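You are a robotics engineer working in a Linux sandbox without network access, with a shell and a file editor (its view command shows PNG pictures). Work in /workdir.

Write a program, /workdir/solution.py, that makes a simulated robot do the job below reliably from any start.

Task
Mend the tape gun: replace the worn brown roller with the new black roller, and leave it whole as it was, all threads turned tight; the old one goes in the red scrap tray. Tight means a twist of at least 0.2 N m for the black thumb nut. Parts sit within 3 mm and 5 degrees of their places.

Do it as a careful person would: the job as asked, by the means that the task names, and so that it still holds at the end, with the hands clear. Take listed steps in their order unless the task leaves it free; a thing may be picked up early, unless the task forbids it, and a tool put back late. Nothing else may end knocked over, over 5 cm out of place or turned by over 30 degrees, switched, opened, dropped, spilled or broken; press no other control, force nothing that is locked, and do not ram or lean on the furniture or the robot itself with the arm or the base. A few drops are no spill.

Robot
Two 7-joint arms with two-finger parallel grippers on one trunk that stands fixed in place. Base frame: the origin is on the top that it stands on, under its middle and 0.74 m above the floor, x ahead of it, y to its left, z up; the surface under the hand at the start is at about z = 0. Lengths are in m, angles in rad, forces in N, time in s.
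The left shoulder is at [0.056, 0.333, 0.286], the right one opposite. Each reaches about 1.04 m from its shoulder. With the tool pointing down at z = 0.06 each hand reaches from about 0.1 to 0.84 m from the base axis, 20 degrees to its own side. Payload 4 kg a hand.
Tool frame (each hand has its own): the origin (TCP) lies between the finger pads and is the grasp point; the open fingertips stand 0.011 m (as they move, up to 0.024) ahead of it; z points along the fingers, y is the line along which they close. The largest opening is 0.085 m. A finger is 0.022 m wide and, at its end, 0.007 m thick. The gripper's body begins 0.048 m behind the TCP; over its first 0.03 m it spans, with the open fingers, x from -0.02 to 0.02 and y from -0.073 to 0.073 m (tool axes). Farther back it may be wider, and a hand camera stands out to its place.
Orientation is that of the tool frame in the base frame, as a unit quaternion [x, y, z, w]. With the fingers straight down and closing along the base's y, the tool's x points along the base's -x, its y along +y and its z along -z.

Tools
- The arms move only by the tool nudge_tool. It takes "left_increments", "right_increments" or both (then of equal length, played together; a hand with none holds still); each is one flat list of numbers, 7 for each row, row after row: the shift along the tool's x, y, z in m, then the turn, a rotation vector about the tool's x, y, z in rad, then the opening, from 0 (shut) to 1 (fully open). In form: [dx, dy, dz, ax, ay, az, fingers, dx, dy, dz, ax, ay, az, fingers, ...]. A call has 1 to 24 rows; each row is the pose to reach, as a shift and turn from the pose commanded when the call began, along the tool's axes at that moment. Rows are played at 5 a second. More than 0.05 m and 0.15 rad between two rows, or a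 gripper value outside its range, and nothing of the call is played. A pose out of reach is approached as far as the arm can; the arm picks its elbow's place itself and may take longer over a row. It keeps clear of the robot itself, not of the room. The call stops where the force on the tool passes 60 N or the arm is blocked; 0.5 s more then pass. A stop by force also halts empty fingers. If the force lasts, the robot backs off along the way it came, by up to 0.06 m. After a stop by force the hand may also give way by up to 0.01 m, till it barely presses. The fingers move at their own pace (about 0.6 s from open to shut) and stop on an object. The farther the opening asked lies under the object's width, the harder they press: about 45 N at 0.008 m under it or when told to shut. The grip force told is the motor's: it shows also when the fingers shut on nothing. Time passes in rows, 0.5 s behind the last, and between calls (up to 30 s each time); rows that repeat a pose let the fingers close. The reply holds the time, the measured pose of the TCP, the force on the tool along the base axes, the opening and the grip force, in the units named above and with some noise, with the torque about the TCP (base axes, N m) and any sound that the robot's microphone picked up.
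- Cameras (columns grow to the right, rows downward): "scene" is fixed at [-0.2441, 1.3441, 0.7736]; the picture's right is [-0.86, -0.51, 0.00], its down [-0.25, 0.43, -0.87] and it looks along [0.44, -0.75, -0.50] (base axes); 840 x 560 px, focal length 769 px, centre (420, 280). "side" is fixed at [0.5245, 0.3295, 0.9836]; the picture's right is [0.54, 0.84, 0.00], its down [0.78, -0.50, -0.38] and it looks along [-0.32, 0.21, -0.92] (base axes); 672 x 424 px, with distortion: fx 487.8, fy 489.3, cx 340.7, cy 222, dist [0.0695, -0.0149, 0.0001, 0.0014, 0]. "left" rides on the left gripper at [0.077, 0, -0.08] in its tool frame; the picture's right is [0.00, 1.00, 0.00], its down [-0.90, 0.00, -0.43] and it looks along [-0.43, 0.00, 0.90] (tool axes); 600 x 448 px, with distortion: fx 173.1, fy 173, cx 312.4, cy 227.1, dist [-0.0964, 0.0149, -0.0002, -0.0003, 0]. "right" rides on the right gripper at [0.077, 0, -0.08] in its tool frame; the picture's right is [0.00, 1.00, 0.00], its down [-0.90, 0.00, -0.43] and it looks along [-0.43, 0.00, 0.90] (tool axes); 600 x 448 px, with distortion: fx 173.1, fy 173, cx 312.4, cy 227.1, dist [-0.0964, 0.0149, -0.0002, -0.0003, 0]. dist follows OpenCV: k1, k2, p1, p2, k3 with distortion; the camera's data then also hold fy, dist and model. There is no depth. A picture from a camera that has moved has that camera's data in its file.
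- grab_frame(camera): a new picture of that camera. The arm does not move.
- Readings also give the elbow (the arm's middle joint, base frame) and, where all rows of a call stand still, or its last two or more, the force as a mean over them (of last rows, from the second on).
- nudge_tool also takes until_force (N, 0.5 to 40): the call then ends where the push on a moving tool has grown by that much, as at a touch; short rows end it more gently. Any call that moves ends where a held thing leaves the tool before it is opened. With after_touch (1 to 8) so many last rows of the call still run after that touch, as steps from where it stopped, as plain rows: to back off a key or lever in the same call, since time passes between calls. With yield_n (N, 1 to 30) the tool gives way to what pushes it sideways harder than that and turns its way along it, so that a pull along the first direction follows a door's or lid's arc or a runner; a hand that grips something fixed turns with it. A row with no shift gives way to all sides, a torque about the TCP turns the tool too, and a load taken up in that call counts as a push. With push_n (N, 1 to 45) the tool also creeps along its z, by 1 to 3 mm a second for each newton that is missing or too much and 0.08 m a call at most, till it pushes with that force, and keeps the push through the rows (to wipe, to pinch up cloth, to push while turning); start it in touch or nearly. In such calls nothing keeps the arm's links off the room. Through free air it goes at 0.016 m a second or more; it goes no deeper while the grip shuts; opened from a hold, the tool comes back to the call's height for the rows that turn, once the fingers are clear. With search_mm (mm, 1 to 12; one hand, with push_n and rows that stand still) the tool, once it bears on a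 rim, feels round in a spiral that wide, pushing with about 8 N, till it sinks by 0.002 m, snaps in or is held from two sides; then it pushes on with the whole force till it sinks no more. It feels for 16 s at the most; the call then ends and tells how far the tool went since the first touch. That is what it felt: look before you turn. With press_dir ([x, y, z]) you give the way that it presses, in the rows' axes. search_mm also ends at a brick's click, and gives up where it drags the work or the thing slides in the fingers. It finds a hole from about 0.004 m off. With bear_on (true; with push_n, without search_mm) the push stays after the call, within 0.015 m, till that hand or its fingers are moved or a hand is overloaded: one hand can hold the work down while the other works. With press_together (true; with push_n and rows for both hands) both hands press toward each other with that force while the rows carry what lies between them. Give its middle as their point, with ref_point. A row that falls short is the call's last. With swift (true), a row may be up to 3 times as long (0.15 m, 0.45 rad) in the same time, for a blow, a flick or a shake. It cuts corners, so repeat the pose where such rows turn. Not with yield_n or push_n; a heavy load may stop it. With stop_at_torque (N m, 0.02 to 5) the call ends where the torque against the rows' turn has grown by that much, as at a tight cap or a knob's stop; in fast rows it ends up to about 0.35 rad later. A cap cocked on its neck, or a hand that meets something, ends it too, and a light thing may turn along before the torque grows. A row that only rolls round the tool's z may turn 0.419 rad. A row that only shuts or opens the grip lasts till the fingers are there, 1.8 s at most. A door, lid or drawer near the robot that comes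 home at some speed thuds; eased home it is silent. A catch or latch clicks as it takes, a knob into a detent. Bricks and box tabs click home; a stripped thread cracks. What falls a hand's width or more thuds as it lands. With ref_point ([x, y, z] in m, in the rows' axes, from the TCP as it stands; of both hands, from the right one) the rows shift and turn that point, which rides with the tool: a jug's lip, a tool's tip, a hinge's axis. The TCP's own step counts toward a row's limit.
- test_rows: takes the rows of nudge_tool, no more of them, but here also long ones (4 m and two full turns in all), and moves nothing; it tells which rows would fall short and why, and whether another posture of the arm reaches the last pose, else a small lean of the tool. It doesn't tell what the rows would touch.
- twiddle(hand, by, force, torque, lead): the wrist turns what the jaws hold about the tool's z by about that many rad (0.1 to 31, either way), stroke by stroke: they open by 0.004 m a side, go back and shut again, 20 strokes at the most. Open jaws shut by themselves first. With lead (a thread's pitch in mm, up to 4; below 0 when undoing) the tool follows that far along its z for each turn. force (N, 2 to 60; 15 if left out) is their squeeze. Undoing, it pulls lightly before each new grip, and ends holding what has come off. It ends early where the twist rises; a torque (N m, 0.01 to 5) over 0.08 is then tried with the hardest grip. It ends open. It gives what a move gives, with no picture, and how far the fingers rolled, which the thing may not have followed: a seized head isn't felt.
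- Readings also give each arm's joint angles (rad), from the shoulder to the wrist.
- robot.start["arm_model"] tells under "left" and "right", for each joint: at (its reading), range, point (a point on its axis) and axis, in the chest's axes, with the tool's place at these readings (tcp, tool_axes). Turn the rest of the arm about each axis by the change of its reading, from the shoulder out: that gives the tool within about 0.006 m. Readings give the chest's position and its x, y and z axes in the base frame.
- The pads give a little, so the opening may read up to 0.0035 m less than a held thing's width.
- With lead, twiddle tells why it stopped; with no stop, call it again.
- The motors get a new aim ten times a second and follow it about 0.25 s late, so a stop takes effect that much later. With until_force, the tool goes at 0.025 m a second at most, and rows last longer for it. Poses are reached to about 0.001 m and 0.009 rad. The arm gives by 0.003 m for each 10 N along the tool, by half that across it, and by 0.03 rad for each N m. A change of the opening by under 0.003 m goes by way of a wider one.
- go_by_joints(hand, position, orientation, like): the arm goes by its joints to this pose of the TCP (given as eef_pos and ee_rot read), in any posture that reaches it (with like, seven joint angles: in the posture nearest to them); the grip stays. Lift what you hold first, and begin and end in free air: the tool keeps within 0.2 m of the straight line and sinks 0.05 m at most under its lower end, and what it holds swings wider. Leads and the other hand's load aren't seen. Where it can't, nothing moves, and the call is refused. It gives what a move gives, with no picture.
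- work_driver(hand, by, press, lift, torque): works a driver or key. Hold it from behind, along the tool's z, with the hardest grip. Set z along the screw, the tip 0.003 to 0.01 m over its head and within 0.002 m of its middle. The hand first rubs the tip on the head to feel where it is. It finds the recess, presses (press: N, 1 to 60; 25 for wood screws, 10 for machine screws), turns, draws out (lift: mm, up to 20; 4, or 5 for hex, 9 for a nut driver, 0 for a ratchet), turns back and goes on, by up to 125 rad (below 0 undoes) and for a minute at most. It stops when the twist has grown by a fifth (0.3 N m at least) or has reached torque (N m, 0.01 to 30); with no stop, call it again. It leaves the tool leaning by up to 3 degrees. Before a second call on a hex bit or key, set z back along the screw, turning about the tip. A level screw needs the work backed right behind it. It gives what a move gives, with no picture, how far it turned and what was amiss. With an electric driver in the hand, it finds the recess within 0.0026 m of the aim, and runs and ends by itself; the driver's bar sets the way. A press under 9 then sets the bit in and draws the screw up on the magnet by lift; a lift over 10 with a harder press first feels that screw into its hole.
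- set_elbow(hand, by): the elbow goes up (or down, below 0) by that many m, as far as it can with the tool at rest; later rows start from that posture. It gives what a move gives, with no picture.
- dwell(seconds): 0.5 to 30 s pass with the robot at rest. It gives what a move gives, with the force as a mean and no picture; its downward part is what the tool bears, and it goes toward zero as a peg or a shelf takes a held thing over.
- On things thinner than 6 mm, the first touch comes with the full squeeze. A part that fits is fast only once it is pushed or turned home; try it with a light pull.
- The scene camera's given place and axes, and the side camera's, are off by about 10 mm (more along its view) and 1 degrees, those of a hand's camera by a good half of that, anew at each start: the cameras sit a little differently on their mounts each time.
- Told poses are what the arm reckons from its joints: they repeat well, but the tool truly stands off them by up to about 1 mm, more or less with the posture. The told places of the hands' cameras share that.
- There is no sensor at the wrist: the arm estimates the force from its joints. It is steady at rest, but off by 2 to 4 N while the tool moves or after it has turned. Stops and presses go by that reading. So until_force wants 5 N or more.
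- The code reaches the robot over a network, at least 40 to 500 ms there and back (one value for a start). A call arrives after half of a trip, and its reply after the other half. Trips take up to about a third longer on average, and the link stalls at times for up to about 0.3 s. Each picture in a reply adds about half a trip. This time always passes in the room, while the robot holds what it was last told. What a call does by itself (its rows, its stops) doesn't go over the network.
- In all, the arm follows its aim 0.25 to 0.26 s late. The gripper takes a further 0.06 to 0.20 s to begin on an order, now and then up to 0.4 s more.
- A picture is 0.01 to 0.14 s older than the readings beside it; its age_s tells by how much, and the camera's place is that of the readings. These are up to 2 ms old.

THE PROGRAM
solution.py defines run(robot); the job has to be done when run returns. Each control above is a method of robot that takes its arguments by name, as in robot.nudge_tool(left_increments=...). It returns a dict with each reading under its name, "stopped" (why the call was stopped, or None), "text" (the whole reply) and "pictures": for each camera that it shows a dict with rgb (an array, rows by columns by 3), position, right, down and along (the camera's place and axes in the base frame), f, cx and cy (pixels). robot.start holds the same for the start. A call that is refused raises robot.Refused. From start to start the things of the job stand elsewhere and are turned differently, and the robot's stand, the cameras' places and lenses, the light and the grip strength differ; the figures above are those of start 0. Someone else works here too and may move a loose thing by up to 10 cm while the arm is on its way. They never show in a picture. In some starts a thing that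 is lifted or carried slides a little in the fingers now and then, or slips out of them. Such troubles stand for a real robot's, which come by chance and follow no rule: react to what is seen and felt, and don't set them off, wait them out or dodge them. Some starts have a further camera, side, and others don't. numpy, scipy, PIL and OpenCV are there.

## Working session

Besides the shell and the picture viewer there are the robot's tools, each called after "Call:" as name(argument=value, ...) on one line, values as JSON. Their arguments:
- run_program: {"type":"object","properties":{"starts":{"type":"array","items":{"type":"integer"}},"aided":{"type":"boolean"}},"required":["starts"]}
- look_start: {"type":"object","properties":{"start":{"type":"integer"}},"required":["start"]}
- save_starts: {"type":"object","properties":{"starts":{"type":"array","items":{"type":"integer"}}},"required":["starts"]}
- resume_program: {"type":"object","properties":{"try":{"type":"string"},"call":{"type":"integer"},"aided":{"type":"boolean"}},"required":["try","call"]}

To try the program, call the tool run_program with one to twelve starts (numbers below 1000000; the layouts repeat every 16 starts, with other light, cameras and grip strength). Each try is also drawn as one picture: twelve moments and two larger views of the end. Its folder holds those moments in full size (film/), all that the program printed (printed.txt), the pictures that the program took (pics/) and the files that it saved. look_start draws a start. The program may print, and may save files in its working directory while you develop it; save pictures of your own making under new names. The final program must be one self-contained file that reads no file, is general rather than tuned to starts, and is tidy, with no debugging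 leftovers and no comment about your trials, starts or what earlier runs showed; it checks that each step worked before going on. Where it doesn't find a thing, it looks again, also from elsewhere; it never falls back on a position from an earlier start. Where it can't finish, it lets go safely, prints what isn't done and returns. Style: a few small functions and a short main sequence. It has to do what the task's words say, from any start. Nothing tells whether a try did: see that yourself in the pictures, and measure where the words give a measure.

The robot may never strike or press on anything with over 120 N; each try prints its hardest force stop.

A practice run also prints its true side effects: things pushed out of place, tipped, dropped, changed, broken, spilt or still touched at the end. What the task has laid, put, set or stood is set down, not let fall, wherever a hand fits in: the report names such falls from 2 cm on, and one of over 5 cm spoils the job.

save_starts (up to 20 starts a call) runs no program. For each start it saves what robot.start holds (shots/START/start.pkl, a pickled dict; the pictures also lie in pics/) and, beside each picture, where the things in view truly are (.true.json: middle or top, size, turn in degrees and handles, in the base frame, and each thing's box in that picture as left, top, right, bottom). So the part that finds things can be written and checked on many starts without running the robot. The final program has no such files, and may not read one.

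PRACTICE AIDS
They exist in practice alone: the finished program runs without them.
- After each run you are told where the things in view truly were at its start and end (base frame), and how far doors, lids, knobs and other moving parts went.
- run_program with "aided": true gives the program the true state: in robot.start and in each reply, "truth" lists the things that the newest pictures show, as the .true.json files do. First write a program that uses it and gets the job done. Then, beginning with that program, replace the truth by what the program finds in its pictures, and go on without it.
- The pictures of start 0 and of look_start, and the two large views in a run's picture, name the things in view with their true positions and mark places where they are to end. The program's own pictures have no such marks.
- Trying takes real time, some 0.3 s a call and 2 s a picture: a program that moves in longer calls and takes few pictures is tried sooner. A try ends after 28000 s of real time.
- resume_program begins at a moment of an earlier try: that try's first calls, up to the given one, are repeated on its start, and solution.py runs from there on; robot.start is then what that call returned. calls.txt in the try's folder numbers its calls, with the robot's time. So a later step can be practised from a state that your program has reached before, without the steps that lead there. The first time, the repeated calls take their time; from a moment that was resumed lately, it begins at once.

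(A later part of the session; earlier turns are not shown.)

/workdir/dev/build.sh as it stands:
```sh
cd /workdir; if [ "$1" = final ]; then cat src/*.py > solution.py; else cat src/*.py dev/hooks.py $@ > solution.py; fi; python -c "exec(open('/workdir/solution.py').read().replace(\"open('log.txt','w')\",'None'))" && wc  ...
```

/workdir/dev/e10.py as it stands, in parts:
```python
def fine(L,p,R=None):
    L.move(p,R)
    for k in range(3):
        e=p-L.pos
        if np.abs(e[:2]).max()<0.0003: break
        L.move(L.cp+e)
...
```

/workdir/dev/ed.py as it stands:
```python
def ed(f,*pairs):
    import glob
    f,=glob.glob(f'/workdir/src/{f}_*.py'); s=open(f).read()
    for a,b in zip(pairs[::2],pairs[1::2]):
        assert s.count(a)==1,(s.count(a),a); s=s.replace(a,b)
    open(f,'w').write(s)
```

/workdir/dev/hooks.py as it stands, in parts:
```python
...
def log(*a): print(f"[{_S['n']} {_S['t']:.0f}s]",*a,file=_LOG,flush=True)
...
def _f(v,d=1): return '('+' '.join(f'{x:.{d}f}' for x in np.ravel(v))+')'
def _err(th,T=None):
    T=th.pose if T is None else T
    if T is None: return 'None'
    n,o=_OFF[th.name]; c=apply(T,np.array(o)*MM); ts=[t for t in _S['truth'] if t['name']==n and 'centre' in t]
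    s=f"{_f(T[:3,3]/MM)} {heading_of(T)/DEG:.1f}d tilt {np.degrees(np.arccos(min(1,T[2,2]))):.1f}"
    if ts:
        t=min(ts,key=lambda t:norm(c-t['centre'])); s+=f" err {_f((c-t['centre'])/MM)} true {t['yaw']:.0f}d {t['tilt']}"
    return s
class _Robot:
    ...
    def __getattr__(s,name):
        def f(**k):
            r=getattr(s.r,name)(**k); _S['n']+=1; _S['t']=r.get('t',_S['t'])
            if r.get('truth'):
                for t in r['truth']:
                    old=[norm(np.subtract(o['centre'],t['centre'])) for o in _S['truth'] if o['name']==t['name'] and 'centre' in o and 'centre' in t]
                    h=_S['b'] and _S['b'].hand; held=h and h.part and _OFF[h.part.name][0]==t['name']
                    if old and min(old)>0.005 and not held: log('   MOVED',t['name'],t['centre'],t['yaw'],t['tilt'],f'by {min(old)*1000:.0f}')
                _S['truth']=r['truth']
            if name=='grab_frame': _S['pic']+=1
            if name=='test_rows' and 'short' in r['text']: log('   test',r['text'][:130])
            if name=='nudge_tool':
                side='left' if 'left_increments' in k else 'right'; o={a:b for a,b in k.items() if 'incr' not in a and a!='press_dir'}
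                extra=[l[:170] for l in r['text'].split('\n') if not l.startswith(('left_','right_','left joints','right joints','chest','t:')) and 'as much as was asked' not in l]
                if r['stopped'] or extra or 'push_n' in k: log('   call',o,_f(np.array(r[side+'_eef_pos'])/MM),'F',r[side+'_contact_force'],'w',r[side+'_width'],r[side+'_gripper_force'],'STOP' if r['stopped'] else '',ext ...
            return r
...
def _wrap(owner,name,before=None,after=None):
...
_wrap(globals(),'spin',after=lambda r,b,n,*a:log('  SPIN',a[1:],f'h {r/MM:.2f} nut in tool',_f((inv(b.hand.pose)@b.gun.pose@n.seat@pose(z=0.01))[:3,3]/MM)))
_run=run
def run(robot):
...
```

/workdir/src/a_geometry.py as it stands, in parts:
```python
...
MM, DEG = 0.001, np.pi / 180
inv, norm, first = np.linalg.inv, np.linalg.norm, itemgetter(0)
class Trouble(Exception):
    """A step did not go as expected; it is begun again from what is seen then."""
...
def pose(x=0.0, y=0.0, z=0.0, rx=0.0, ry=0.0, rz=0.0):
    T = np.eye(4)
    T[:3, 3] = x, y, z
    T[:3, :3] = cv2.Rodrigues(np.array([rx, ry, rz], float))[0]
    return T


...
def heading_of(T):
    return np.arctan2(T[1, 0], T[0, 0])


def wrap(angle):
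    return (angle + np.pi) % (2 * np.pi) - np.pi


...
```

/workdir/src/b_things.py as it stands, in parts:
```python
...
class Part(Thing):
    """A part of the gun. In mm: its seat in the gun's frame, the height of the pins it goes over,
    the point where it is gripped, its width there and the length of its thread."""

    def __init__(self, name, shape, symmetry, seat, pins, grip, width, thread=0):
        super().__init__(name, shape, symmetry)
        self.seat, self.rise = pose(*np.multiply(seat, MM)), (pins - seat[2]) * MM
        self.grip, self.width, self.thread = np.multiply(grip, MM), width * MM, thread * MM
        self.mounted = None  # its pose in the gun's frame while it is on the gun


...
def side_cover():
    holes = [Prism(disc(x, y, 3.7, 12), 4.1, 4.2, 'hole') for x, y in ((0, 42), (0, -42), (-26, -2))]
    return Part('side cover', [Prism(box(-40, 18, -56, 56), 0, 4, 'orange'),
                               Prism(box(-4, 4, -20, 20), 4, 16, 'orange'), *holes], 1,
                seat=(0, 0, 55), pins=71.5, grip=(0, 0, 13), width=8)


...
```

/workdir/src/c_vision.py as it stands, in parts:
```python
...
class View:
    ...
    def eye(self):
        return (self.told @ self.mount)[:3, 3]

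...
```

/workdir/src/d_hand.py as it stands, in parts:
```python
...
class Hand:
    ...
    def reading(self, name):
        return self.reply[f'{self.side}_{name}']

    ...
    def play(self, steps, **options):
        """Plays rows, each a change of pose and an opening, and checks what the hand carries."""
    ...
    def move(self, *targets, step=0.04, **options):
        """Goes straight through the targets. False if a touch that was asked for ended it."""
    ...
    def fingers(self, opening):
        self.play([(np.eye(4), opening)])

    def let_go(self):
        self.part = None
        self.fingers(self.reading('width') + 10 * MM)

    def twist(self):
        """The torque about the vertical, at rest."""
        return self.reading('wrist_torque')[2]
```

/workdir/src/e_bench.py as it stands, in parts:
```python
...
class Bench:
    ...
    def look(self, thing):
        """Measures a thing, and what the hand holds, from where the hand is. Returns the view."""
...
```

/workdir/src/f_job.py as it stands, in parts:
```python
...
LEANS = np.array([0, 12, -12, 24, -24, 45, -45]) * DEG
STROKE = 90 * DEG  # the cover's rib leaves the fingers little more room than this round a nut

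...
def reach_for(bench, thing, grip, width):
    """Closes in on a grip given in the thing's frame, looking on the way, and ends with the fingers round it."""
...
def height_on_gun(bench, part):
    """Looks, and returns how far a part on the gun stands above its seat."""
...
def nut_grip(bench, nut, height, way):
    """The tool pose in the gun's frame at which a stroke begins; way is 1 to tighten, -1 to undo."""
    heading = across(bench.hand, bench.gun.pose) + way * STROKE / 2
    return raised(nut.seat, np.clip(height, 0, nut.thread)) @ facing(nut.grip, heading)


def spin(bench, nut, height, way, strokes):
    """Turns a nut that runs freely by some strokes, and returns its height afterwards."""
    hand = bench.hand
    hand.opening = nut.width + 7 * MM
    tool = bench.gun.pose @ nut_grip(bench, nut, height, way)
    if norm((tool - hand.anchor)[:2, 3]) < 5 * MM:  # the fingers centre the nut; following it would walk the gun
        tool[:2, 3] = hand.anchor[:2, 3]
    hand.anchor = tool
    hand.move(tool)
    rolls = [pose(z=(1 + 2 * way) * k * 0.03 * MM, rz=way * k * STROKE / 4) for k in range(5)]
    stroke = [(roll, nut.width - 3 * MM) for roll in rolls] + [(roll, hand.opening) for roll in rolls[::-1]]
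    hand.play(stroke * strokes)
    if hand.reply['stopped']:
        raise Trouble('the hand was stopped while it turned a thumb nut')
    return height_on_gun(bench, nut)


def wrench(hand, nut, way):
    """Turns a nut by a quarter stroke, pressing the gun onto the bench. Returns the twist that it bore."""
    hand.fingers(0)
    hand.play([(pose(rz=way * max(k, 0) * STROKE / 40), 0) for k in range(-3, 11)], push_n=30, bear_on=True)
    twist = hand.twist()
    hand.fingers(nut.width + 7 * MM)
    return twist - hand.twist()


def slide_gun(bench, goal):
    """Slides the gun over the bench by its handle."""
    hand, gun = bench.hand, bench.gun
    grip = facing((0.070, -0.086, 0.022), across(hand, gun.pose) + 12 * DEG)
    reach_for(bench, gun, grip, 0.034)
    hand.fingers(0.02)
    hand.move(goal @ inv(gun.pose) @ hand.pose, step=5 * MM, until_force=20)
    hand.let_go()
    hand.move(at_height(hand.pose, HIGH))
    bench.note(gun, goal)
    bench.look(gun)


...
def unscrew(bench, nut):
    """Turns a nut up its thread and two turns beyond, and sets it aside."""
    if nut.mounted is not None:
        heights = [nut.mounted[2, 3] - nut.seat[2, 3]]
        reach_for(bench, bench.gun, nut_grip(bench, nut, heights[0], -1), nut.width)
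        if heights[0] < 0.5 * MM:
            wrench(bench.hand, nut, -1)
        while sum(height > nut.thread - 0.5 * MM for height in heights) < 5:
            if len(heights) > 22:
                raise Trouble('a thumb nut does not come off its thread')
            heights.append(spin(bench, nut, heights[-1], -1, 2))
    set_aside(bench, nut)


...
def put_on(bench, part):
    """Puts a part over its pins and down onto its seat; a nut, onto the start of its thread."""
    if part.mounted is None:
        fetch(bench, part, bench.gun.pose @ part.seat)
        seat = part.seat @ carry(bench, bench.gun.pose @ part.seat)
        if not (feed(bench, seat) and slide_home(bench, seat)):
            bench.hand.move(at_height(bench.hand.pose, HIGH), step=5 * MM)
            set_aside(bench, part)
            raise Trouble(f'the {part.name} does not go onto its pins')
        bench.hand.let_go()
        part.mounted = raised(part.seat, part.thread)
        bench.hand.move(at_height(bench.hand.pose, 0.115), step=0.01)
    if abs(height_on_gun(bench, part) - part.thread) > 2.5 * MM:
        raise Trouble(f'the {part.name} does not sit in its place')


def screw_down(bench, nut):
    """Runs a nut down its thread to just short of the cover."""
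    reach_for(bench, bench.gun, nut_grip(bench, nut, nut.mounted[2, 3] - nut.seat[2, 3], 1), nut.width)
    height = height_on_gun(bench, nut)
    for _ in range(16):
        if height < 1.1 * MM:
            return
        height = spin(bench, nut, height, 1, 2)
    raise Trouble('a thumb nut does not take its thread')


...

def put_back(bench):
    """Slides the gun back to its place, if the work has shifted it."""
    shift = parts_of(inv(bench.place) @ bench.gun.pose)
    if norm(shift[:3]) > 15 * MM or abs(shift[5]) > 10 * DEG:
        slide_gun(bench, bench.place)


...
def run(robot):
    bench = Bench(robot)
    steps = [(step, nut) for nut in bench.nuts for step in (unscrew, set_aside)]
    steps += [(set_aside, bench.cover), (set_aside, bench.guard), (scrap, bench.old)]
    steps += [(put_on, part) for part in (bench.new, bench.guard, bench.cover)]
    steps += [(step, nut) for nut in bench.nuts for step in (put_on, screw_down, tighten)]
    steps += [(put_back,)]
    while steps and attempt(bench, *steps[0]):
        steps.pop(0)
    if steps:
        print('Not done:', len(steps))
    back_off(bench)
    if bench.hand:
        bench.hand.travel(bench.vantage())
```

```bash
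cd /workdir; grep -v "fit " runs/015_start6/log.txt | cut -c1-330 | head -14; echo; grep -v "fit thumb" runs/015_start8/log.txt | cut -c1-200 | sed -n 18,70p
```

```text
[0 0s] STEP unscrew thumb nut rt 0
[4 0s]  USE left (344.3 235.0 0.0) -45.0d tilt 0.0 err (6.4 6.8 0.0) true -37d 0
[38 76s]    call {'push_n': 30, 'bear_on': True} (356.8 258.3 83.0) F [-4.4, 3.6, 27.9] w 0.0256 39.2  
[40 79s]    call {} (357.6 257.1 82.1) F [0.7, -0.3, -1.2] w 0.0336 1.8 STOP ['stopped in row 3 (left hand): the held thing left the tool; the commanded pose is now the measured one']
[40 79s] !! unscrew: the left hand did not get where it was sent
[49 91s]    call {'push_n': 30, 'bear_on': True} (357.2 257.4 82.9) F [-6.4, 1.9, 30.0] w 0.024 38.9  
[51 98s]    call {} (359.5 257.7 82.7) F [0.8, -0.1, 1.5] w 0.0308 0.0 STOP ['stopped in row 3 (left hand): the held thing left the tool; the commanded pose is now the measured one']
[51 98s] !! unscrew: the left hand did not get where it was sent
[60 110s]    call {'push_n': 30, 'bear_on': True} (357.8 256.9 82.9) F [-6.7, 2.4, 28.7] w 0.0252 39.4  
[62 113s]    call {} (359.2 255.8 82.6) F [-1.1, -0.7, 0.4] w 0.0304 0.0 STOP ['stopped in row 3 (left hand): the held thing left the tool; the commanded pose is now the measured one']
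[62 113s] !! unscrew: the left hand did not get where it was sent
[71 125s]    call {'push_n': 30, 'bear_on': True} (357.9 256.4 82.8) F [-5.8, 3.6, 30.6] w 0.026 38.6  
[73 128s]    call {} (358.6 255.3 82.2) F [0.4, -1.4, 0.6] w 0.0316 0.4 STOP ['stopped in row 3 (left hand): the held thing left the tool; the commanded pose is now the measured one']
[73 128s] !! unscrew: the left hand did not get where it was sent

[40 75s]    MOVED orange side cover [0.219, 0.304, 0.063] 1.0 0 by 40
[40 75s]    MOVED black thumb nut [0.23, 0.346, 0.065] 1.0 0 by 41
[40 75s]    MOVED black thumb nut [0.23, 0.262, 0.066] 1.0 0 by 40
[40 75s]    MOVED worn brown roller [0.204, 0.302, 0.027] 1.0 0 by 40
[43 78s]   p15 fit tape gun xyc 0.95 (227.2 303.1 0.0) 0.6d tilt 0.0 err (-2.4 -0.4 0.0) true 1d 0 
[45 82s]   p16 fit tape gun xyc 0.99 (228.0 303.0 0.0) 0.7d tilt 0.0 err (-1.6 -0.4 0.0) true 1d 0 
[47 83s]   p17 fit tape gun xyc 0.99 (228.1 303.3 0.0) 0.6d tilt 0.0 err (-1.5 -0.1 0.0) true 1d 0 
[51 90s]    MOVED blue guard [0.214, 0.315, 0.029] 0.0 0 by 5
[51 90s]    call {'push_n': 30, 'bear_on': True} (229.1 349.8 82.4) F [-0.7, -4.9, 30.6] w 0.0256 37.9  
[55 100s]   p18 fit tape gun xyc 0.95 (229.4 305.7 0.0) 3.4d tilt 0.0 err (-0.9 -0.0 0.0) true 3d 0 
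[55 100s]   SPIN (-1, 2) h 0.87 nut in tool (1.0 -0.5 12.2)
[57 109s]    MOVED orange tape gun [0.294, 0.282, 0.036] 8.0 0 by 6
[57 109s]    MOVED blue guard [0.217, 0.306, 0.029] 8.0 0 by 7
[57 109s]    MOVED orange side cover [0.223, 0.301, 0.063] 8.0 0 by 5
[57 109s]    MOVED black thumb nut [0.24, 0.261, 0.065] 8.0 0 by 8
[57 109s]    MOVED worn brown roller [0.209, 0.297, 0.027] 8.0 0 by 6
[58 109s]   p19 fit tape gun xyc 0.94 (232.5 302.3 0.0) 8.4d tilt 0.0 err (-1.7 -0.4 0.0) true 8d 0 
[58 109s]   SPIN (-1, 2) h 1.18 nut in tool (-1.7 -2.2 12.7)
[61 118s]   p20 fit tape gun xyc 0.97 (234.5 301.0 0.0) 10.7d tilt 0.0 err (-1.0 -0.1 0.0) true 11d 0 
[61 118s]   SPIN (-1, 2) h 2.06 nut in tool (-2.0 1.2 12.8)
[64 128s]   p21 fit tape gun xyc 0.97 (232.7 300.0 0.0) 11.1d tilt 0.0 err (-1.6 0.3 0.0) true 11d 0 
[64 128s]   SPIN (-1, 2) h 2.51 nut in tool (-2.8 -0.2 12.6)
[67 137s]   p22 fit tape gun xyc 0.95 (232.6 300.1 0.0) 11.5d tilt 0.0 err (-1.6 -0.3 0.0) true 11d 0 
[67 137s]   SPIN (-1, 2) h 3.05 nut in tool (1.0 -0.6 13.3)
[70 145s]   p23 fit tape gun xyc 0.97 (232.4 301.4 0.0) 11.2d tilt 0.0 err (-0.9 -0.2 0.0) true 11d 0 
[70 145s]   SPIN (-1, 2) h 3.56 nut in tool (0.3 -1.3 19.9)
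[73 154s]   p24 fit tape gun xyc 0.97 (232.7 300.3 0.0) 12.1d tilt 0.0 err (-1.3 -0.4 0.0) true 12d 0 
[73 154s]   SPIN (-1, 2) h 3.82 nut in tool (0.1 -0.6 20.3)
[76 163s]   p25 fit tape gun xyc 0.97 (233.0 300.4 0.0) 12.2d tilt 0.0 err (-1.0 -0.2 0.0) true 12d 0 
[76 163s]   SPIN (-1, 2) h 4.17 nut in tool (-0.3 -0.6 20.5)
[79 172s]   p26 fit tape gun xyc 0.99 (233.4 299.5 0.0) 12.6d tilt 0.0 err (-1.5 -0.7 0.0) true 13d 0 
[79 172s]   SPIN (-1, 2) h 4.96 nut in tool (-0.6 -0.2 21.0)
[82 181s]   p27 fit tape gun xyc 0.96 (232.9 300.6 0.0) 12.5d tilt 0.0 err (-1.1 -0.7 0.0) true 13d 0 
[82 181s]   SPIN (-1, 2) h 5.40 nut in tool (-0.0 0.2 21.4)
[85 190s]   p28 fit tape gun xyc 0.98 (234.4 300.1 0.0) 12.7d tilt 0.0 err (-1.5 -0.0 0.0) true 13d 0 
[85 190s]   SPIN (-1, 2) h 6.10 nut in tool (0.5 -0.4 21.8)
[88 199s]   p29 fit tape gun xyc 0.96 (233.8 301.0 0.0) 12.9d tilt 0.0 err (-1.0 0.2 0.0) true 13d 0 
[88 199s]   SPIN (-1, 2) h 5.96 nut in tool (0.1 -0.3 21.9)
[91 208s]   p30 fit tape gun xyc 0.96 (234.0 300.3 0.0) 13.3d tilt 0.0 err (-0.7 -0.2 0.0) true 13d 0 
[91 208s]   SPIN (-1, 2) h 6.22 nut in tool (0.6 -0.2 21.9)
[94 217s]   p31 fit tape gun xyc 0.99 (234.3 301.0 0.0) 13.0d tilt 0.0 err (-1.5 0.3 0.0) true 13d 0 
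[94 217s]   SPIN (-1, 2) h 6.52 nut in tool (-0.7 -0.9 23.2)
[99 224s]   p33 fit tape gun xyc 0.99 (233.4 300.3 0.0) 13.3d tilt 0.0 err (-2.3 -0.1 0.0) true 13d 0 
[101 225s]   p34 fit tape gun xyc 0.98 (234.4 300.8 0.0) 13.1d tilt 0.0 err (-1.3 0.2 0.0) true 13d 0 
[106 230s]   p35 fit tape gun xyzabc 0.98 (234.2 301.1 0.8) 12.8d tilt 0.7 err (-1.2 0.2 0.1) true 13d 0 
[108 233s]   TAKE  (225.6 341.5 122.6) 12.8d tilt 0.0 err (-1.4 -0.5 0.1) true -134d 0 tool (225.6 341.6 149.5) h 103 lean -0 w 0.0252 g 35.9
[110 235s]   CARRY  (251.5 188.0 122.9) -32.1d tilt 0.3 err (-0.5 -0.1 0.4) true 166d 0 tool (251.6 187.9 149.8) h 58 lean 0 w 0.0248 g 33.4
[114 242s]    call {'until_force': 5} (252.5 189.2 27.9) F [0.6, 1.2, 0.2] w 0.0248 33.3 STOP 
[117 244s] STEP set_aside thumb nut rt 651
[124 253s]    MOVED black thumb nut [0.241, 0.188, 0.007] 166.0 1 by 12
[125 253s]    MOVED black thumb nut [0.221, 0.185, 0.007] 166.0 1 by 20
[126 253s]    MOVED black thumb nut [0.199, 0.183, 0.007] 160.0 0 by 22
[127 255s]    MOVED black thumb nut [0.163, 0.178, 0.007] 157.0 0 by 36
```

```bash
cd /workdir && grep -A12 "STEP set_aside side" runs/015_start8/log.txt | cut -c1-200;  grep -A9 "STEP set_aside side" runs/015_start0/log.txt | cut -c1-200; grep -v "fit " runs/015_start0/log.txt | cut -c1-300 | head -8; grep -A22 "^.127 " runs/015_start8/log.txt | cut -c1-150; grep -h mount runs/015*/log.txt | grep "p1[12] " | cut -c1-200
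```

```text
[285 518s] STEP set_aside side cover rt 1323
[291 524s]   p86 fit tape gun xyc 1.00 (261.9 271.4 0.0) 45.2d tilt 0.0 err (-1.9 -0.2 0.0) true 45d 0 
[293 526s]   p87 fit tape gun xyc 1.00 (262.1 271.4 0.0) 45.2d tilt 0.0 err (-1.7 -0.3 0.0) true 45d 0 
[295 528s]    call {'until_force': 8} (262.0 272.0 94.6) F [1.4, -1.8, 0.5] w 0.0188 0.1 STOP 
[295 528s] !! set_aside: the fingers met something at the tape gun
[301 536s]   p89 fit tape gun xyc 1.00 (262.0 271.3 0.0) 45.2d tilt 0.0 err (-1.9 -0.3 0.0) true 45d 0 
[303 537s]   p90 fit tape gun xyc 1.00 (262.3 271.2 0.0) 45.3d tilt 0.0 err (-1.5 -0.4 0.0) true 45d 0 
[305 540s]    call {'until_force': 8} (262.2 271.3 94.7) F [0.4, -0.5, 0.7] w 0.0188 0.1 STOP 
[305 540s] !! set_aside: the fingers met something at the tape gun
[311 546s]   p92 fit tape gun xyc 1.00 (261.9 271.0 0.0) 45.3d tilt 0.0 err (-1.9 -0.6 0.0) true 45d 0 
[313 547s]   p93 fit tape gun xyc 0.99 (262.3 271.5 0.0) 45.2d tilt 0.0 err (-1.5 -0.2 0.0) true 45d 0 
[315 550s]    call {'until_force': 8} (262.2 271.5 94.6) F [0.4, 0.9, 0.4] w 0.0188 0.0 STOP 
[315 550s] !! set_aside: the fingers met something at the tape gun
[277 517s] STEP set_aside side cover rt 1305
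[278 519s]    call {} (349.0 676.2 150.4) F [-0.1, -0.4, -3.3] w 0.0348 0.0  ['stops so far: 1, the hardest at 60 N']
[279 522s]    call {} (276.8 512.5 328.9) F [1.4, 0.3, -3.2] w 0.0348 0.1  ['stops so far: 1, the hardest at 60 N']
[282 524s]    call {} (249.5 501.3 149.6) F [1.6, -0.3, -0.5] w 0.0187 0.0  ['stops so far: 1, the hardest at 60 N']
[283 524s]   p81 fit tape gun xyc 1.00 (249.6 502.0 0.0) 23.6d tilt 0.0 err (-0.4 -0.2 0.0) true 24d 0 
[284 526s]    call {} (249.4 502.4 116.1) F [0.4, -1.8, -1.8] w 0.0187 0.1  ['stops so far: 1, the hardest at 60 N']
[285 526s]   p82 fit tape gun xyc 0.99 (249.3 502.1 0.0) 23.6d tilt 0.0 err (-0.6 -0.1 0.0) true 24d 0 
[286 527s]    call {} (249.4 502.3 104.6) F [0.9, -2.0, -0.6] w 0.0187 0.0  ['stops so far: 1, the hardest at 60 N']
[287 528s]    call {'until_force': 8} (250.1 501.8 95.0) F [0.6, 1.1, 1.3] w 0.0187 0.3 STOP ['stops so far: 1, the hardest at 60 N']
[287 528s] !! set_aside: the fingers met something at the tape gun
[0 0s] STEP unscrew thumb nut rt 0
[4 0s]  USE left (229.6 515.0 0.0) 0.0d tilt 0.0 err (6.7 1.9 0.0) true 6d 0
[32 66s]  SLIDE (20.0 20.0)
[40 78s]    MOVED orange tape gun [0.3, 0.504, 0.036] 5.0 0 by 28
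[40 78s]    MOVED blue guard [0.225, 0.533, 0.029] 5.0 0 by 29
[40 78s]    MOVED orange side cover [0.231, 0.527, 0.063] 5.0 0 by 30
[40 78s]    MOVED black thumb nut [0.238, 0.569, 0.065] 5.0 0 by 29
[40 78s]    MOVED black thumb nut [0.246, 0.486, 0.065] 5.0 0 by 30
[127 255s]    MOVED black thumb nut [0.163, 0.178, 0.007] 157.0 0 by 36
[131 257s]   p42 fit thumb nut xy 1.00 (161.2 177.3 0.0) 15.0d tilt 0.0 err (-1.8 -0.7 -0.5) true 157d 0 
[131 257s]   p42 fit thumb nut xy 1.00 (161.2 177.3 0.0) 30.0d tilt 0.0 err (-1.8 -0.7 -0.5) true 157d 0 
[131 257s]   p42 fit thumb nut xy 0.72 (263.9 462.0 4.0) 15.0d tilt 0.0 err (18.9 202.0 -54.5) true 13d 0 
[131 257s]   p42 fit thumb nut xy 0.72 (263.9 462.0 4.0) 30.0d tilt 0.0 err (18.9 202.0 -54.5) true 13d 0 
[131 257s] !! set_aside: the thumb nut was not seen where it had been
[137 261s]   p44 fit thumb nut xy 1.00 (161.9 177.6 0.0) 15.0d tilt 0.0 err (-1.1 -0.4 -0.5) true 157d 0 
[139 263s]   p45 fit thumb nut xy 1.00 (162.1 177.3 0.0) 15.0d tilt 0.0 err (-0.9 -0.7 -0.5) true 157d 0 
[143 269s]   TAKE  (162.1 176.9 122.6) 15.1d tilt 0.2 err (-0.9 -1.1 -0.9) true 157d 2 tool (162.3 177.4 149.6) h 60 lean 0 w 0.026 g 37.7
[145 271s]   CARRY  (252.2 188.0 122.3) 12.9d tilt 0.2 err (-0.7 -1.0 -0.2) true 155d 2 tool (252.6 188.4 149.3) h 58 lean 0 w 0.026 g 37.7
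[146 271s]   p46 fit thumb nut xzb 0.81 (251.9 187.5 122.0) 12.9d tilt 0.3 err (-1.0 -1.5 -0.5) true 155d 2 
[149 277s]    call {'until_force': 5} (252.3 189.1 26.9) F [0.9, 0.4, -0.7] w 0.026 38.3 STOP 
[152 280s]   p47 fit thumb nut xy 1.00 (251.8 189.1 0.0) 13.1d tilt 0.0 err (-1.2 -0.9 -0.5) true 155d 0 
[152 280s] STEP unscrew thumb nut rt 719
[155 283s]   p48 fit tape gun xyc 1.00 (233.6 301.0 0.0) 13.1d tilt 0.0 err (-2.2 0.4 0.0) true 13d 0 
[157 284s]   p49 fit tape gun xyc 1.00 (233.8 300.8 0.0) 13.1d tilt 0.0 err (-2.0 0.2 0.0) true 13d 0 
[161 291s]    call {'push_n': 30, 'bear_on': True} (245.3 264.5 82.4) F [-0.5, -4.3, 30.2] w 0.0256 37.6  
[164 306s]    MOVED orange tape gun [0.278, 0.311, 0.036] 41.0 0 by 28
[164 306s]    MOVED new black roller [0.253, 0.478, 0.027] 62.0 0 by 21
[164 306s]    MOVED blue guard [0.2, 0.29, 0.029] 41.0 0 by 25
[164 306s]    MOVED orange side cover [0.209, 0.289, 0.063] 41.0 0 by 21
[164 306s]    MOVED worn brown roller [0.198, 0.277, 0.027] 41.0 0 by 23
[164 306s]    MOVED green spares tray [0.24, 0.507, 0.011] -114.0 0 by 18
[30 62s]   p11 fit tape gun xyc 0.93 (219.9 506.2 0.0) 6.1d tilt 0.0 err (-0.3 -0.8 0.0) true 6d 0 mount (-3.32 -3.53 -5.36 0.29 0.34 0.15)
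[30 64s]   p11 fit tape gun xyc 0.93 (300.7 272.5 0.0) -52.5d tilt 0.0 err (-0.3 -0.7 0.0) true -52d 0 mount (-0.29 -1.70 -3.60 -0.25 -0.34 -0.07)
[30 65s]   p11 fit tape gun xyc 0.95 (135.7 110.4 0.0) -4.7d tilt 0.0 err (-0.7 -1.2 0.0) true -5d 0 mount (-1.11 1.07 5.72 -0.12 0.10 -0.13)
[30 62s]   p11 fit tape gun xyc 0.93 (265.3 -75.7 0.0) -9.9d tilt 0.0 err (0.6 1.0 0.0) true -10d 0 mount (-1.66 -0.97 -0.78 -0.73 -0.07 -0.56)
[30 65s]   p11 fit tape gun xyc 0.95 (330.2 224.8 0.0) -37.4d tilt 0.0 err (0.1 -0.4 0.0) true -37d 0 mount (-3.60 -2.11 6.71 -0.27 -0.12 -0.48)
[30 60s]   p11 fit tape gun xyc 0.93 (188.2 302.8 0.0) 1.2d tilt 0.0 err (-2.1 -0.2 0.0) true 1d 0 mount (-4.51 0.71 5.50 -0.73 0.05 -0.60)
```

```bash
cd /workdir && cat > dev/x1.py <<'E'

def run(robot):
    robot=_Robot(robot); h=Hand(robot,'left')
    def st(tag):
        tr=h.reply['truth']; n=sorted((t for t in tr if t['name']=='black thumb nut'),key=lambda t:-t['centre'][1])[0]; g=[t for t in tr if t['name']=='orange tape gun'][0]
        log(tag,_f(h.pose[:3,3]/MM),f"h {heading_of(h.pose)/DEG:.1f}",'F',h.reading('contact_force'),'T',h.twist(),'w',h.reading('width'),h.reading('gripper_force'),'nut',n['yaw'],'gun',g['yaw'])
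    def rows(dz,turn,n,hold=2,w=0,**k): h.play([(pose(z=dz*MM*min(i,n)/n,rz=turn*DEG*min(i,n)/n),w) for i in range(1,n+1+hold)],**k)
    st('start'); rows(h.pose[2,3]/MM-88.5,0,1,0,0.031); st('up')
    h.fingers(0); st('shut')
    rows(4,0,2); st('p4'); rows(3,0,2); st('p7'); rows(2,0,2); st('p9')
    for k in range(2): rows(0,-10,4); st('undo')
    rows(-9,0,3); st('unpress'); h.fingers(0.031); st('open')
    h.fingers(0); st('shut'); rows(9,0,4); st('p9')
    for k in range(9): rows(0,6,2); st('tight')
    h.play([(np.eye(4),0)]*6); st('wait')
    rows(0,-2,2); st('back'); rows(0,-2,2); st('back')
    rows(-9,0,3); st('unpress'); h.fingers(0.031); st('open')
    h.fingers(0); st('shut'); rows(0,-10,6,push_n=25); st('push_n');  h.fingers(0.031); st('open')
E
sh dev/build.sh dev/x1.py; sed -n 35,38p runs/015_start6/calls.txt
```

```text
1136 solution.py
35 70.1 s nudge_tool
36 71.8 s nudge_tool
37 73.0 s nudge_tool
38 76.5 s nudge_tool
```

Call:
resume_program(try="015_start6", call=36, aided=true)

```text
start 6: the program ran to its end; ended at 115 s after 28 calls; force stops 0; side effects: none; picture: runs/016_start6/film.png
truly, at the start (base frame, m): orange tape gun middle [0.357, 0.168, 0.036], turned -37.0 degrees; new black roller middle [0.473, 0.466, 0.023], turned -71.0 degrees; blue guard middle [0.322, 0.24, 0.029], turned -37.0 degrees; orange side cover middle [0.322, 0.232, 0.063], turned -37.0 degrees; black thumb nut middle [0.356, 0.259, 0.065], turned -37.0 degrees; black thumb nut middle [0.305, 0.192, 0.065], turned -37.0 degrees; worn brown roller middle [0.309, 0.239, 0.027], turned -37.0 degrees; red scrap tray top [0.109, 0.095, 0.004], turned -159.0 degrees; tape gun leaflet middle [0.534, -0.021, 0.133], turned -134.0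 degrees; green spares tray middle [0.508, 0.379, 0.011], turned -145.0 degrees; red scrap tray middle [0.109, 0.095, 0.011], turned -159.0 degrees
truly, at the end (base frame, m): orange tape gun middle [0.334, 0.17, 0.036], turned -51.0 degrees; new black roller middle [0.473, 0.466, 0.023], turned -71.0 degrees; blue guard middle [0.316, 0.249, 0.029], turned -51.0 degrees; orange side cover middle [0.314, 0.241, 0.063], turned -51.0 degrees; black thumb nut middle [0.354, 0.259, 0.065], turned -60.0 degrees; black thumb nut middle [0.289, 0.206, 0.065], turned -51.0 degrees; worn brown roller middle [0.304, 0.251, 0.027], turned -51.0 degrees; red scrap tray top [0.109, 0.095, 0.004], turned -159.0 degrees; green spares tray middle [0.508, 0.379, 0.011], turned -145.0 degrees; red scrap tray middle [0.109, 0.095, 0.011], turned -159.0 degrees; tape gun leaflet middle [0.534, -0.021, 0.133], turned -134.0 degrees
```

```bash
cd /workdir && cut -c1-170 runs/016_start6/log.txt | grep -v MOVED
```

```text
[0 0s] start (355.7 258.1 85.5) h 7.6 F [0.8, -0.2, -1.0] T 0.07 w 0.0348 0.1 nut -37.0 gun -37.0
[1 73s] up (356.0 257.3 88.9) h 7.6 F [0.8, 0.9, -2.2] T 0.1 w 0.0308 0.1 nut -37.0 gun -37.0
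[2 74s] shut (355.9 257.8 89.0) h 7.6 F [0.7, 2.1, -1.0] T 0.09 w 0.026 39.0 nut -37.0 gun -37.0
[3 76s] p4 (355.9 257.7 89.0) h 7.6 F [-1.3, 1.8, 9.2] T 0.1 w 0.026 38.9 nut -37.0 gun -37.0
[4 77s] p7 (356.0 257.7 89.0) h 7.6 F [-2.8, 2.6, 17.6] T 0.16 w 0.026 38.6 nut -37.0 gun -37.0
[5 79s] p9 (356.0 257.7 88.9) h 7.6 F [-3.4, 2.5, 21.6] T 0.07 w 0.026 39.0 nut -37.0 gun -37.0
[6 80s] undo (356.2 257.7 88.7) h 17.1 F [-5.4, 2.6, 22.1] T 0.07 w 0.026 38.9 nut -28.0 gun -37.0
[7 82s] undo (356.3 257.7 88.6) h 27.2 F [-7.2, 1.5, 25.2] T 0.02 w 0.026 38.6 nut -18.0 gun -37.0
[8 84s] unpress (356.3 257.6 88.6) h 27.2 F [-1.6, 0.7, -0.3] T 0.02 w 0.026 38.5 nut -18.0 gun -37.0
[9 85s] open (356.3 257.6 88.6) h 27.2 F [-1.3, 0.6, -1.0] T 0.07 w 0.0308 0.0 nut -18.0 gun -37.0
[10 86s] shut (356.3 257.6 88.6) h 27.2 F [-1.3, 0.4, -1.0] T 0.05 w 0.026 39.1 nut -18.0 gun -37.0
[11 88s] p9 (356.4 257.6 88.5) h 27.2 F [-6.1, 2.1, 22.8] T 0.07 w 0.026 38.8 nut -18.0 gun -37.0
[12 90s] tight (356.4 257.6 88.4) h 21.6 F [-6.0, 1.7, 22.7] T 0.06 w 0.026 38.4 nut -24.0 gun -37.0
[13 91s] tight (356.4 257.5 88.1) h 15.5 F [-4.8, 2.6, 21.9] T 0.1 w 0.026 38.7 nut -30.0 gun -38.0
[14 93s] tight (356.5 257.5 87.9) h 9.6 F [-4.0, 0.9, 19.2] T 0.1 w 0.026 38.6 nut -36.0 gun -38.0
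[15 94s] tight (356.5 257.4 87.8) h 3.6 F [-4.3, 1.2, 19.5] T 0.22 w 0.026 38.5 nut -42.0 gun -38.0
[16 96s] tight (356.7 257.5 87.7) h -2.5 F [-3.4, -1.1, 17.8] T 0.12 w 0.026 38.8 nut -48.0 gun -38.0
[17 97s] tight (356.8 257.7 87.6) h -8.3 F [-2.0, 0.1, 18.8] T 0.27 w 0.026 38.8 nut -53.0 gun -38.0
[18 98s] tight (357.5 257.0 87.5) h -13.6 F [-0.3, -0.5, 18.7] T 0.52 w 0.026 39.0 nut -58.0 gun -41.0
[19 100s] tight (357.3 256.6 87.4) h -20.0 F [-2.0, -1.6, 19.3] T 0.41 w 0.026 38.5 nut -64.0 gun -47.0
[20 101s] tight (357.5 256.7 87.3) h -25.8 F [-0.7, -2.7, 18.0] T 0.55 w 0.026 38.7 nut -69.0 gun -52.0
[21 103s] wait (357.6 256.7 87.3) h -25.9 F [-0.9, -2.8, 19.5] T 0.46 w 0.026 39.0 nut -69.0 gun -52.0
[22 105s] back (357.6 256.7 87.3) h -24.7 F [-0.6, -1.6, 19.5] T 0.15 w 0.026 38.9 nut -68.0 gun -52.0
[23 106s] back (357.7 256.6 87.2) h -23.1 F [-0.3, -2.3, 18.8] T -0.01 w 0.026 39.0 nut -67.0 gun -52.0
[24 108s] unpress (356.1 257.6 88.1) h -22.8 F [0.0, -0.1, -0.6] T -0.01 w 0.026 38.7 nut -67.0 gun -52.0
[25 110s] open (355.8 258.0 88.8) h -22.8 F [0.5, -1.8, -0.9] T 0.1 w 0.0308 0.6 nut -66.0 gun -51.0
[26 111s] shut (355.6 257.8 89.1) h -22.7 F [-0.9, -1.7, 0.0] T 0.12 w 0.026 38.5 nut -66.0 gun -51.0
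[27 114s]    call {'push_n': 25} (356.4 257.9 87.2) F [-3.9, 0.8, 25.2] w 0.026 38.9  
[27 114s] push_n (356.4 257.9 87.2) h -12.9 F [-3.9, 0.8, 25.2] T 0.05 w 0.026 38.9 nut -60.0 gun -51.0
[28 115s] open (356.1 258.2 87.2) h -12.9 F [0.2, -0.8, -1.2] T 0.1 w 0.0308 0.1 nut -60.0 gun -51.0
```

```bash
cd /workdir
python - <<'E'
exec(open('dev/ed.py').read())
ed('b',"grip, width, thread=0):","grip, width, thread=0, turn=0):",
"the point where it is gripped, its width there and the length of its thread.","the point where it is gripped, its width there and the length of its thread. Unless turn says\n    otherwise, the fingers close along its y.",
"        self.mounted = None  #","        self.turn = turn\n        self.mounted = None  #",
"grip=(0, 0, 13), width=8)","grip=(0, 0, 13), width=8, turn=90 * DEG)")
s=open('src/f_job.py').read()
a=s.index('def wrench'); b=s.index('def slide_gun')
s=s[:a]+'''def wrench(bench, nut, way):
    """Turns a nut through one stroke in small steps, pressing the gun onto the bench.
    Ends where the gun turns along, and returns the twist borne then; else 0."""
    hand, gun = bench.hand, bench.gun
    begin_stroke(bench, nut, 3.3 * MM, way)
    hand.fingers(0)
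    for _ in range(6):
        before = heading_of(gun.pose)
        hand.play([(pose(rz=way * np.clip(k, 0, 5) * STROKE / 30), 0) for k in range(-2, 8)], push_n=28)
        twist = hand.twist()
        bench.look(gun)
        if way * wrap(before - heading_of(gun.pose)) > 2.5 * DEG or abs(twist) > 0.7:
            hand.let_go()
            return abs(twist - hand.twist())
    hand.let_go()
    return 0


'''+s[b:]
a=s.index('def spin'); b=s.index('    rolls = [')
s=s[:a]+'''def begin_stroke(bench, nut, height, way):
    hand = bench.hand
    hand.opening = nut.width + 7 * MM
    tool = bench.gun.pose @ nut_grip(bench, nut, height, way)
    if norm((tool - hand.anchor)[:2, 3]) < 4 * MM:  # the fingers centre the nut; following it would walk the gun
        tool[:2, 3] = hand.anchor[:2, 3]
    hand.anchor = tool
    hand.move(tool)


def spin(bench, nut, height, way):
    """Turns a nut that runs freely by two strokes, and returns its height afterwards."""
    hand = bench.hand
    begin_stroke(bench, nut, height, way)
'''+s[b:]
a=s.index('def screw_down'); b=s.index('def put_back')
s=s[:a]+'''def screw_on(bench, nut):
    """Puts a nut on its stud, runs it down to just short of the cover, and tightens it."""
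    height = put_on(bench, nut)
    reach_for(bench, bench.gun, nut_grip(bench, nut, height, 1), nut.width)
    for _ in range(30):
        if height > 1.6 * MM:
            height = (height - 0.5 * MM + spin(bench, nut, height, 1)) / 2
        elif wrench(bench, nut, 1) > TIGHT:
            return
    raise Trouble('a thumb nut does not get tight')


'''+s[b:]
open('src/f_job.py','w').write(s)
ed('f','stroke * strokes','stroke * 2',"heights[-1], -1, 2))","heights[-1], -1))",
'''        if heights[0] < 0.5 * MM:
            wrench(bench.hand, nut, -1)
''','''        if heights[0] < 0.5 * MM and wrench(bench, nut, -1):
            raise Trouble('a thumb nut does not come loose')
''',
'''    if abs(height_on_gun(bench, part) - part.thread) > 2.5 * MM:
        raise Trouble(f'the {part.name} does not sit in its place')
''','''    height = height_on_gun(bench, part)
    if height > part.thread + 2.5 * MM:
        raise Trouble(f'the {part.name} does not sit in its place')
    return height
''',
"    steps = [(step, nut) for nut in bench.nuts for step in (unscrew, set_aside)]","    steps = [(unscrew, nut) for nut in bench.nuts]",
"    steps += [(step, nut) for nut in bench.nuts for step in (put_on, screw_down, tighten)]","    steps += [(screw_on, nut) for nut in bench.nuts]",
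"STROKE = 90","TIGHT = 0.25  # N m\nSTROKE = 90")
h=open('dev/hooks.py').read()
h=h.replace("and 'as much as was asked' not in l]","and 'as much as was asked' not in l and ('stops so far' not in l or l!=_S.get('so'))]\n                _S['so']=([l for l in r['text'].split('\\n') if 'stops so far' in l]+[0])[0]")
h=h.replace("'w',r[side+'_width']","'T',r[side+'_wrist_torque'][2],'w',r[side+'_width']")
h=h.replace("_run=run","_wrap(globals(),'wrench',after=lambda r,b,n,*a:log('  WRENCH',a,round(r,2),_err(n)))\n_run=run")
open('dev/hooks.py','w').write(h)
E
sh dev/build.sh
```

```text
1122 solution.py
```

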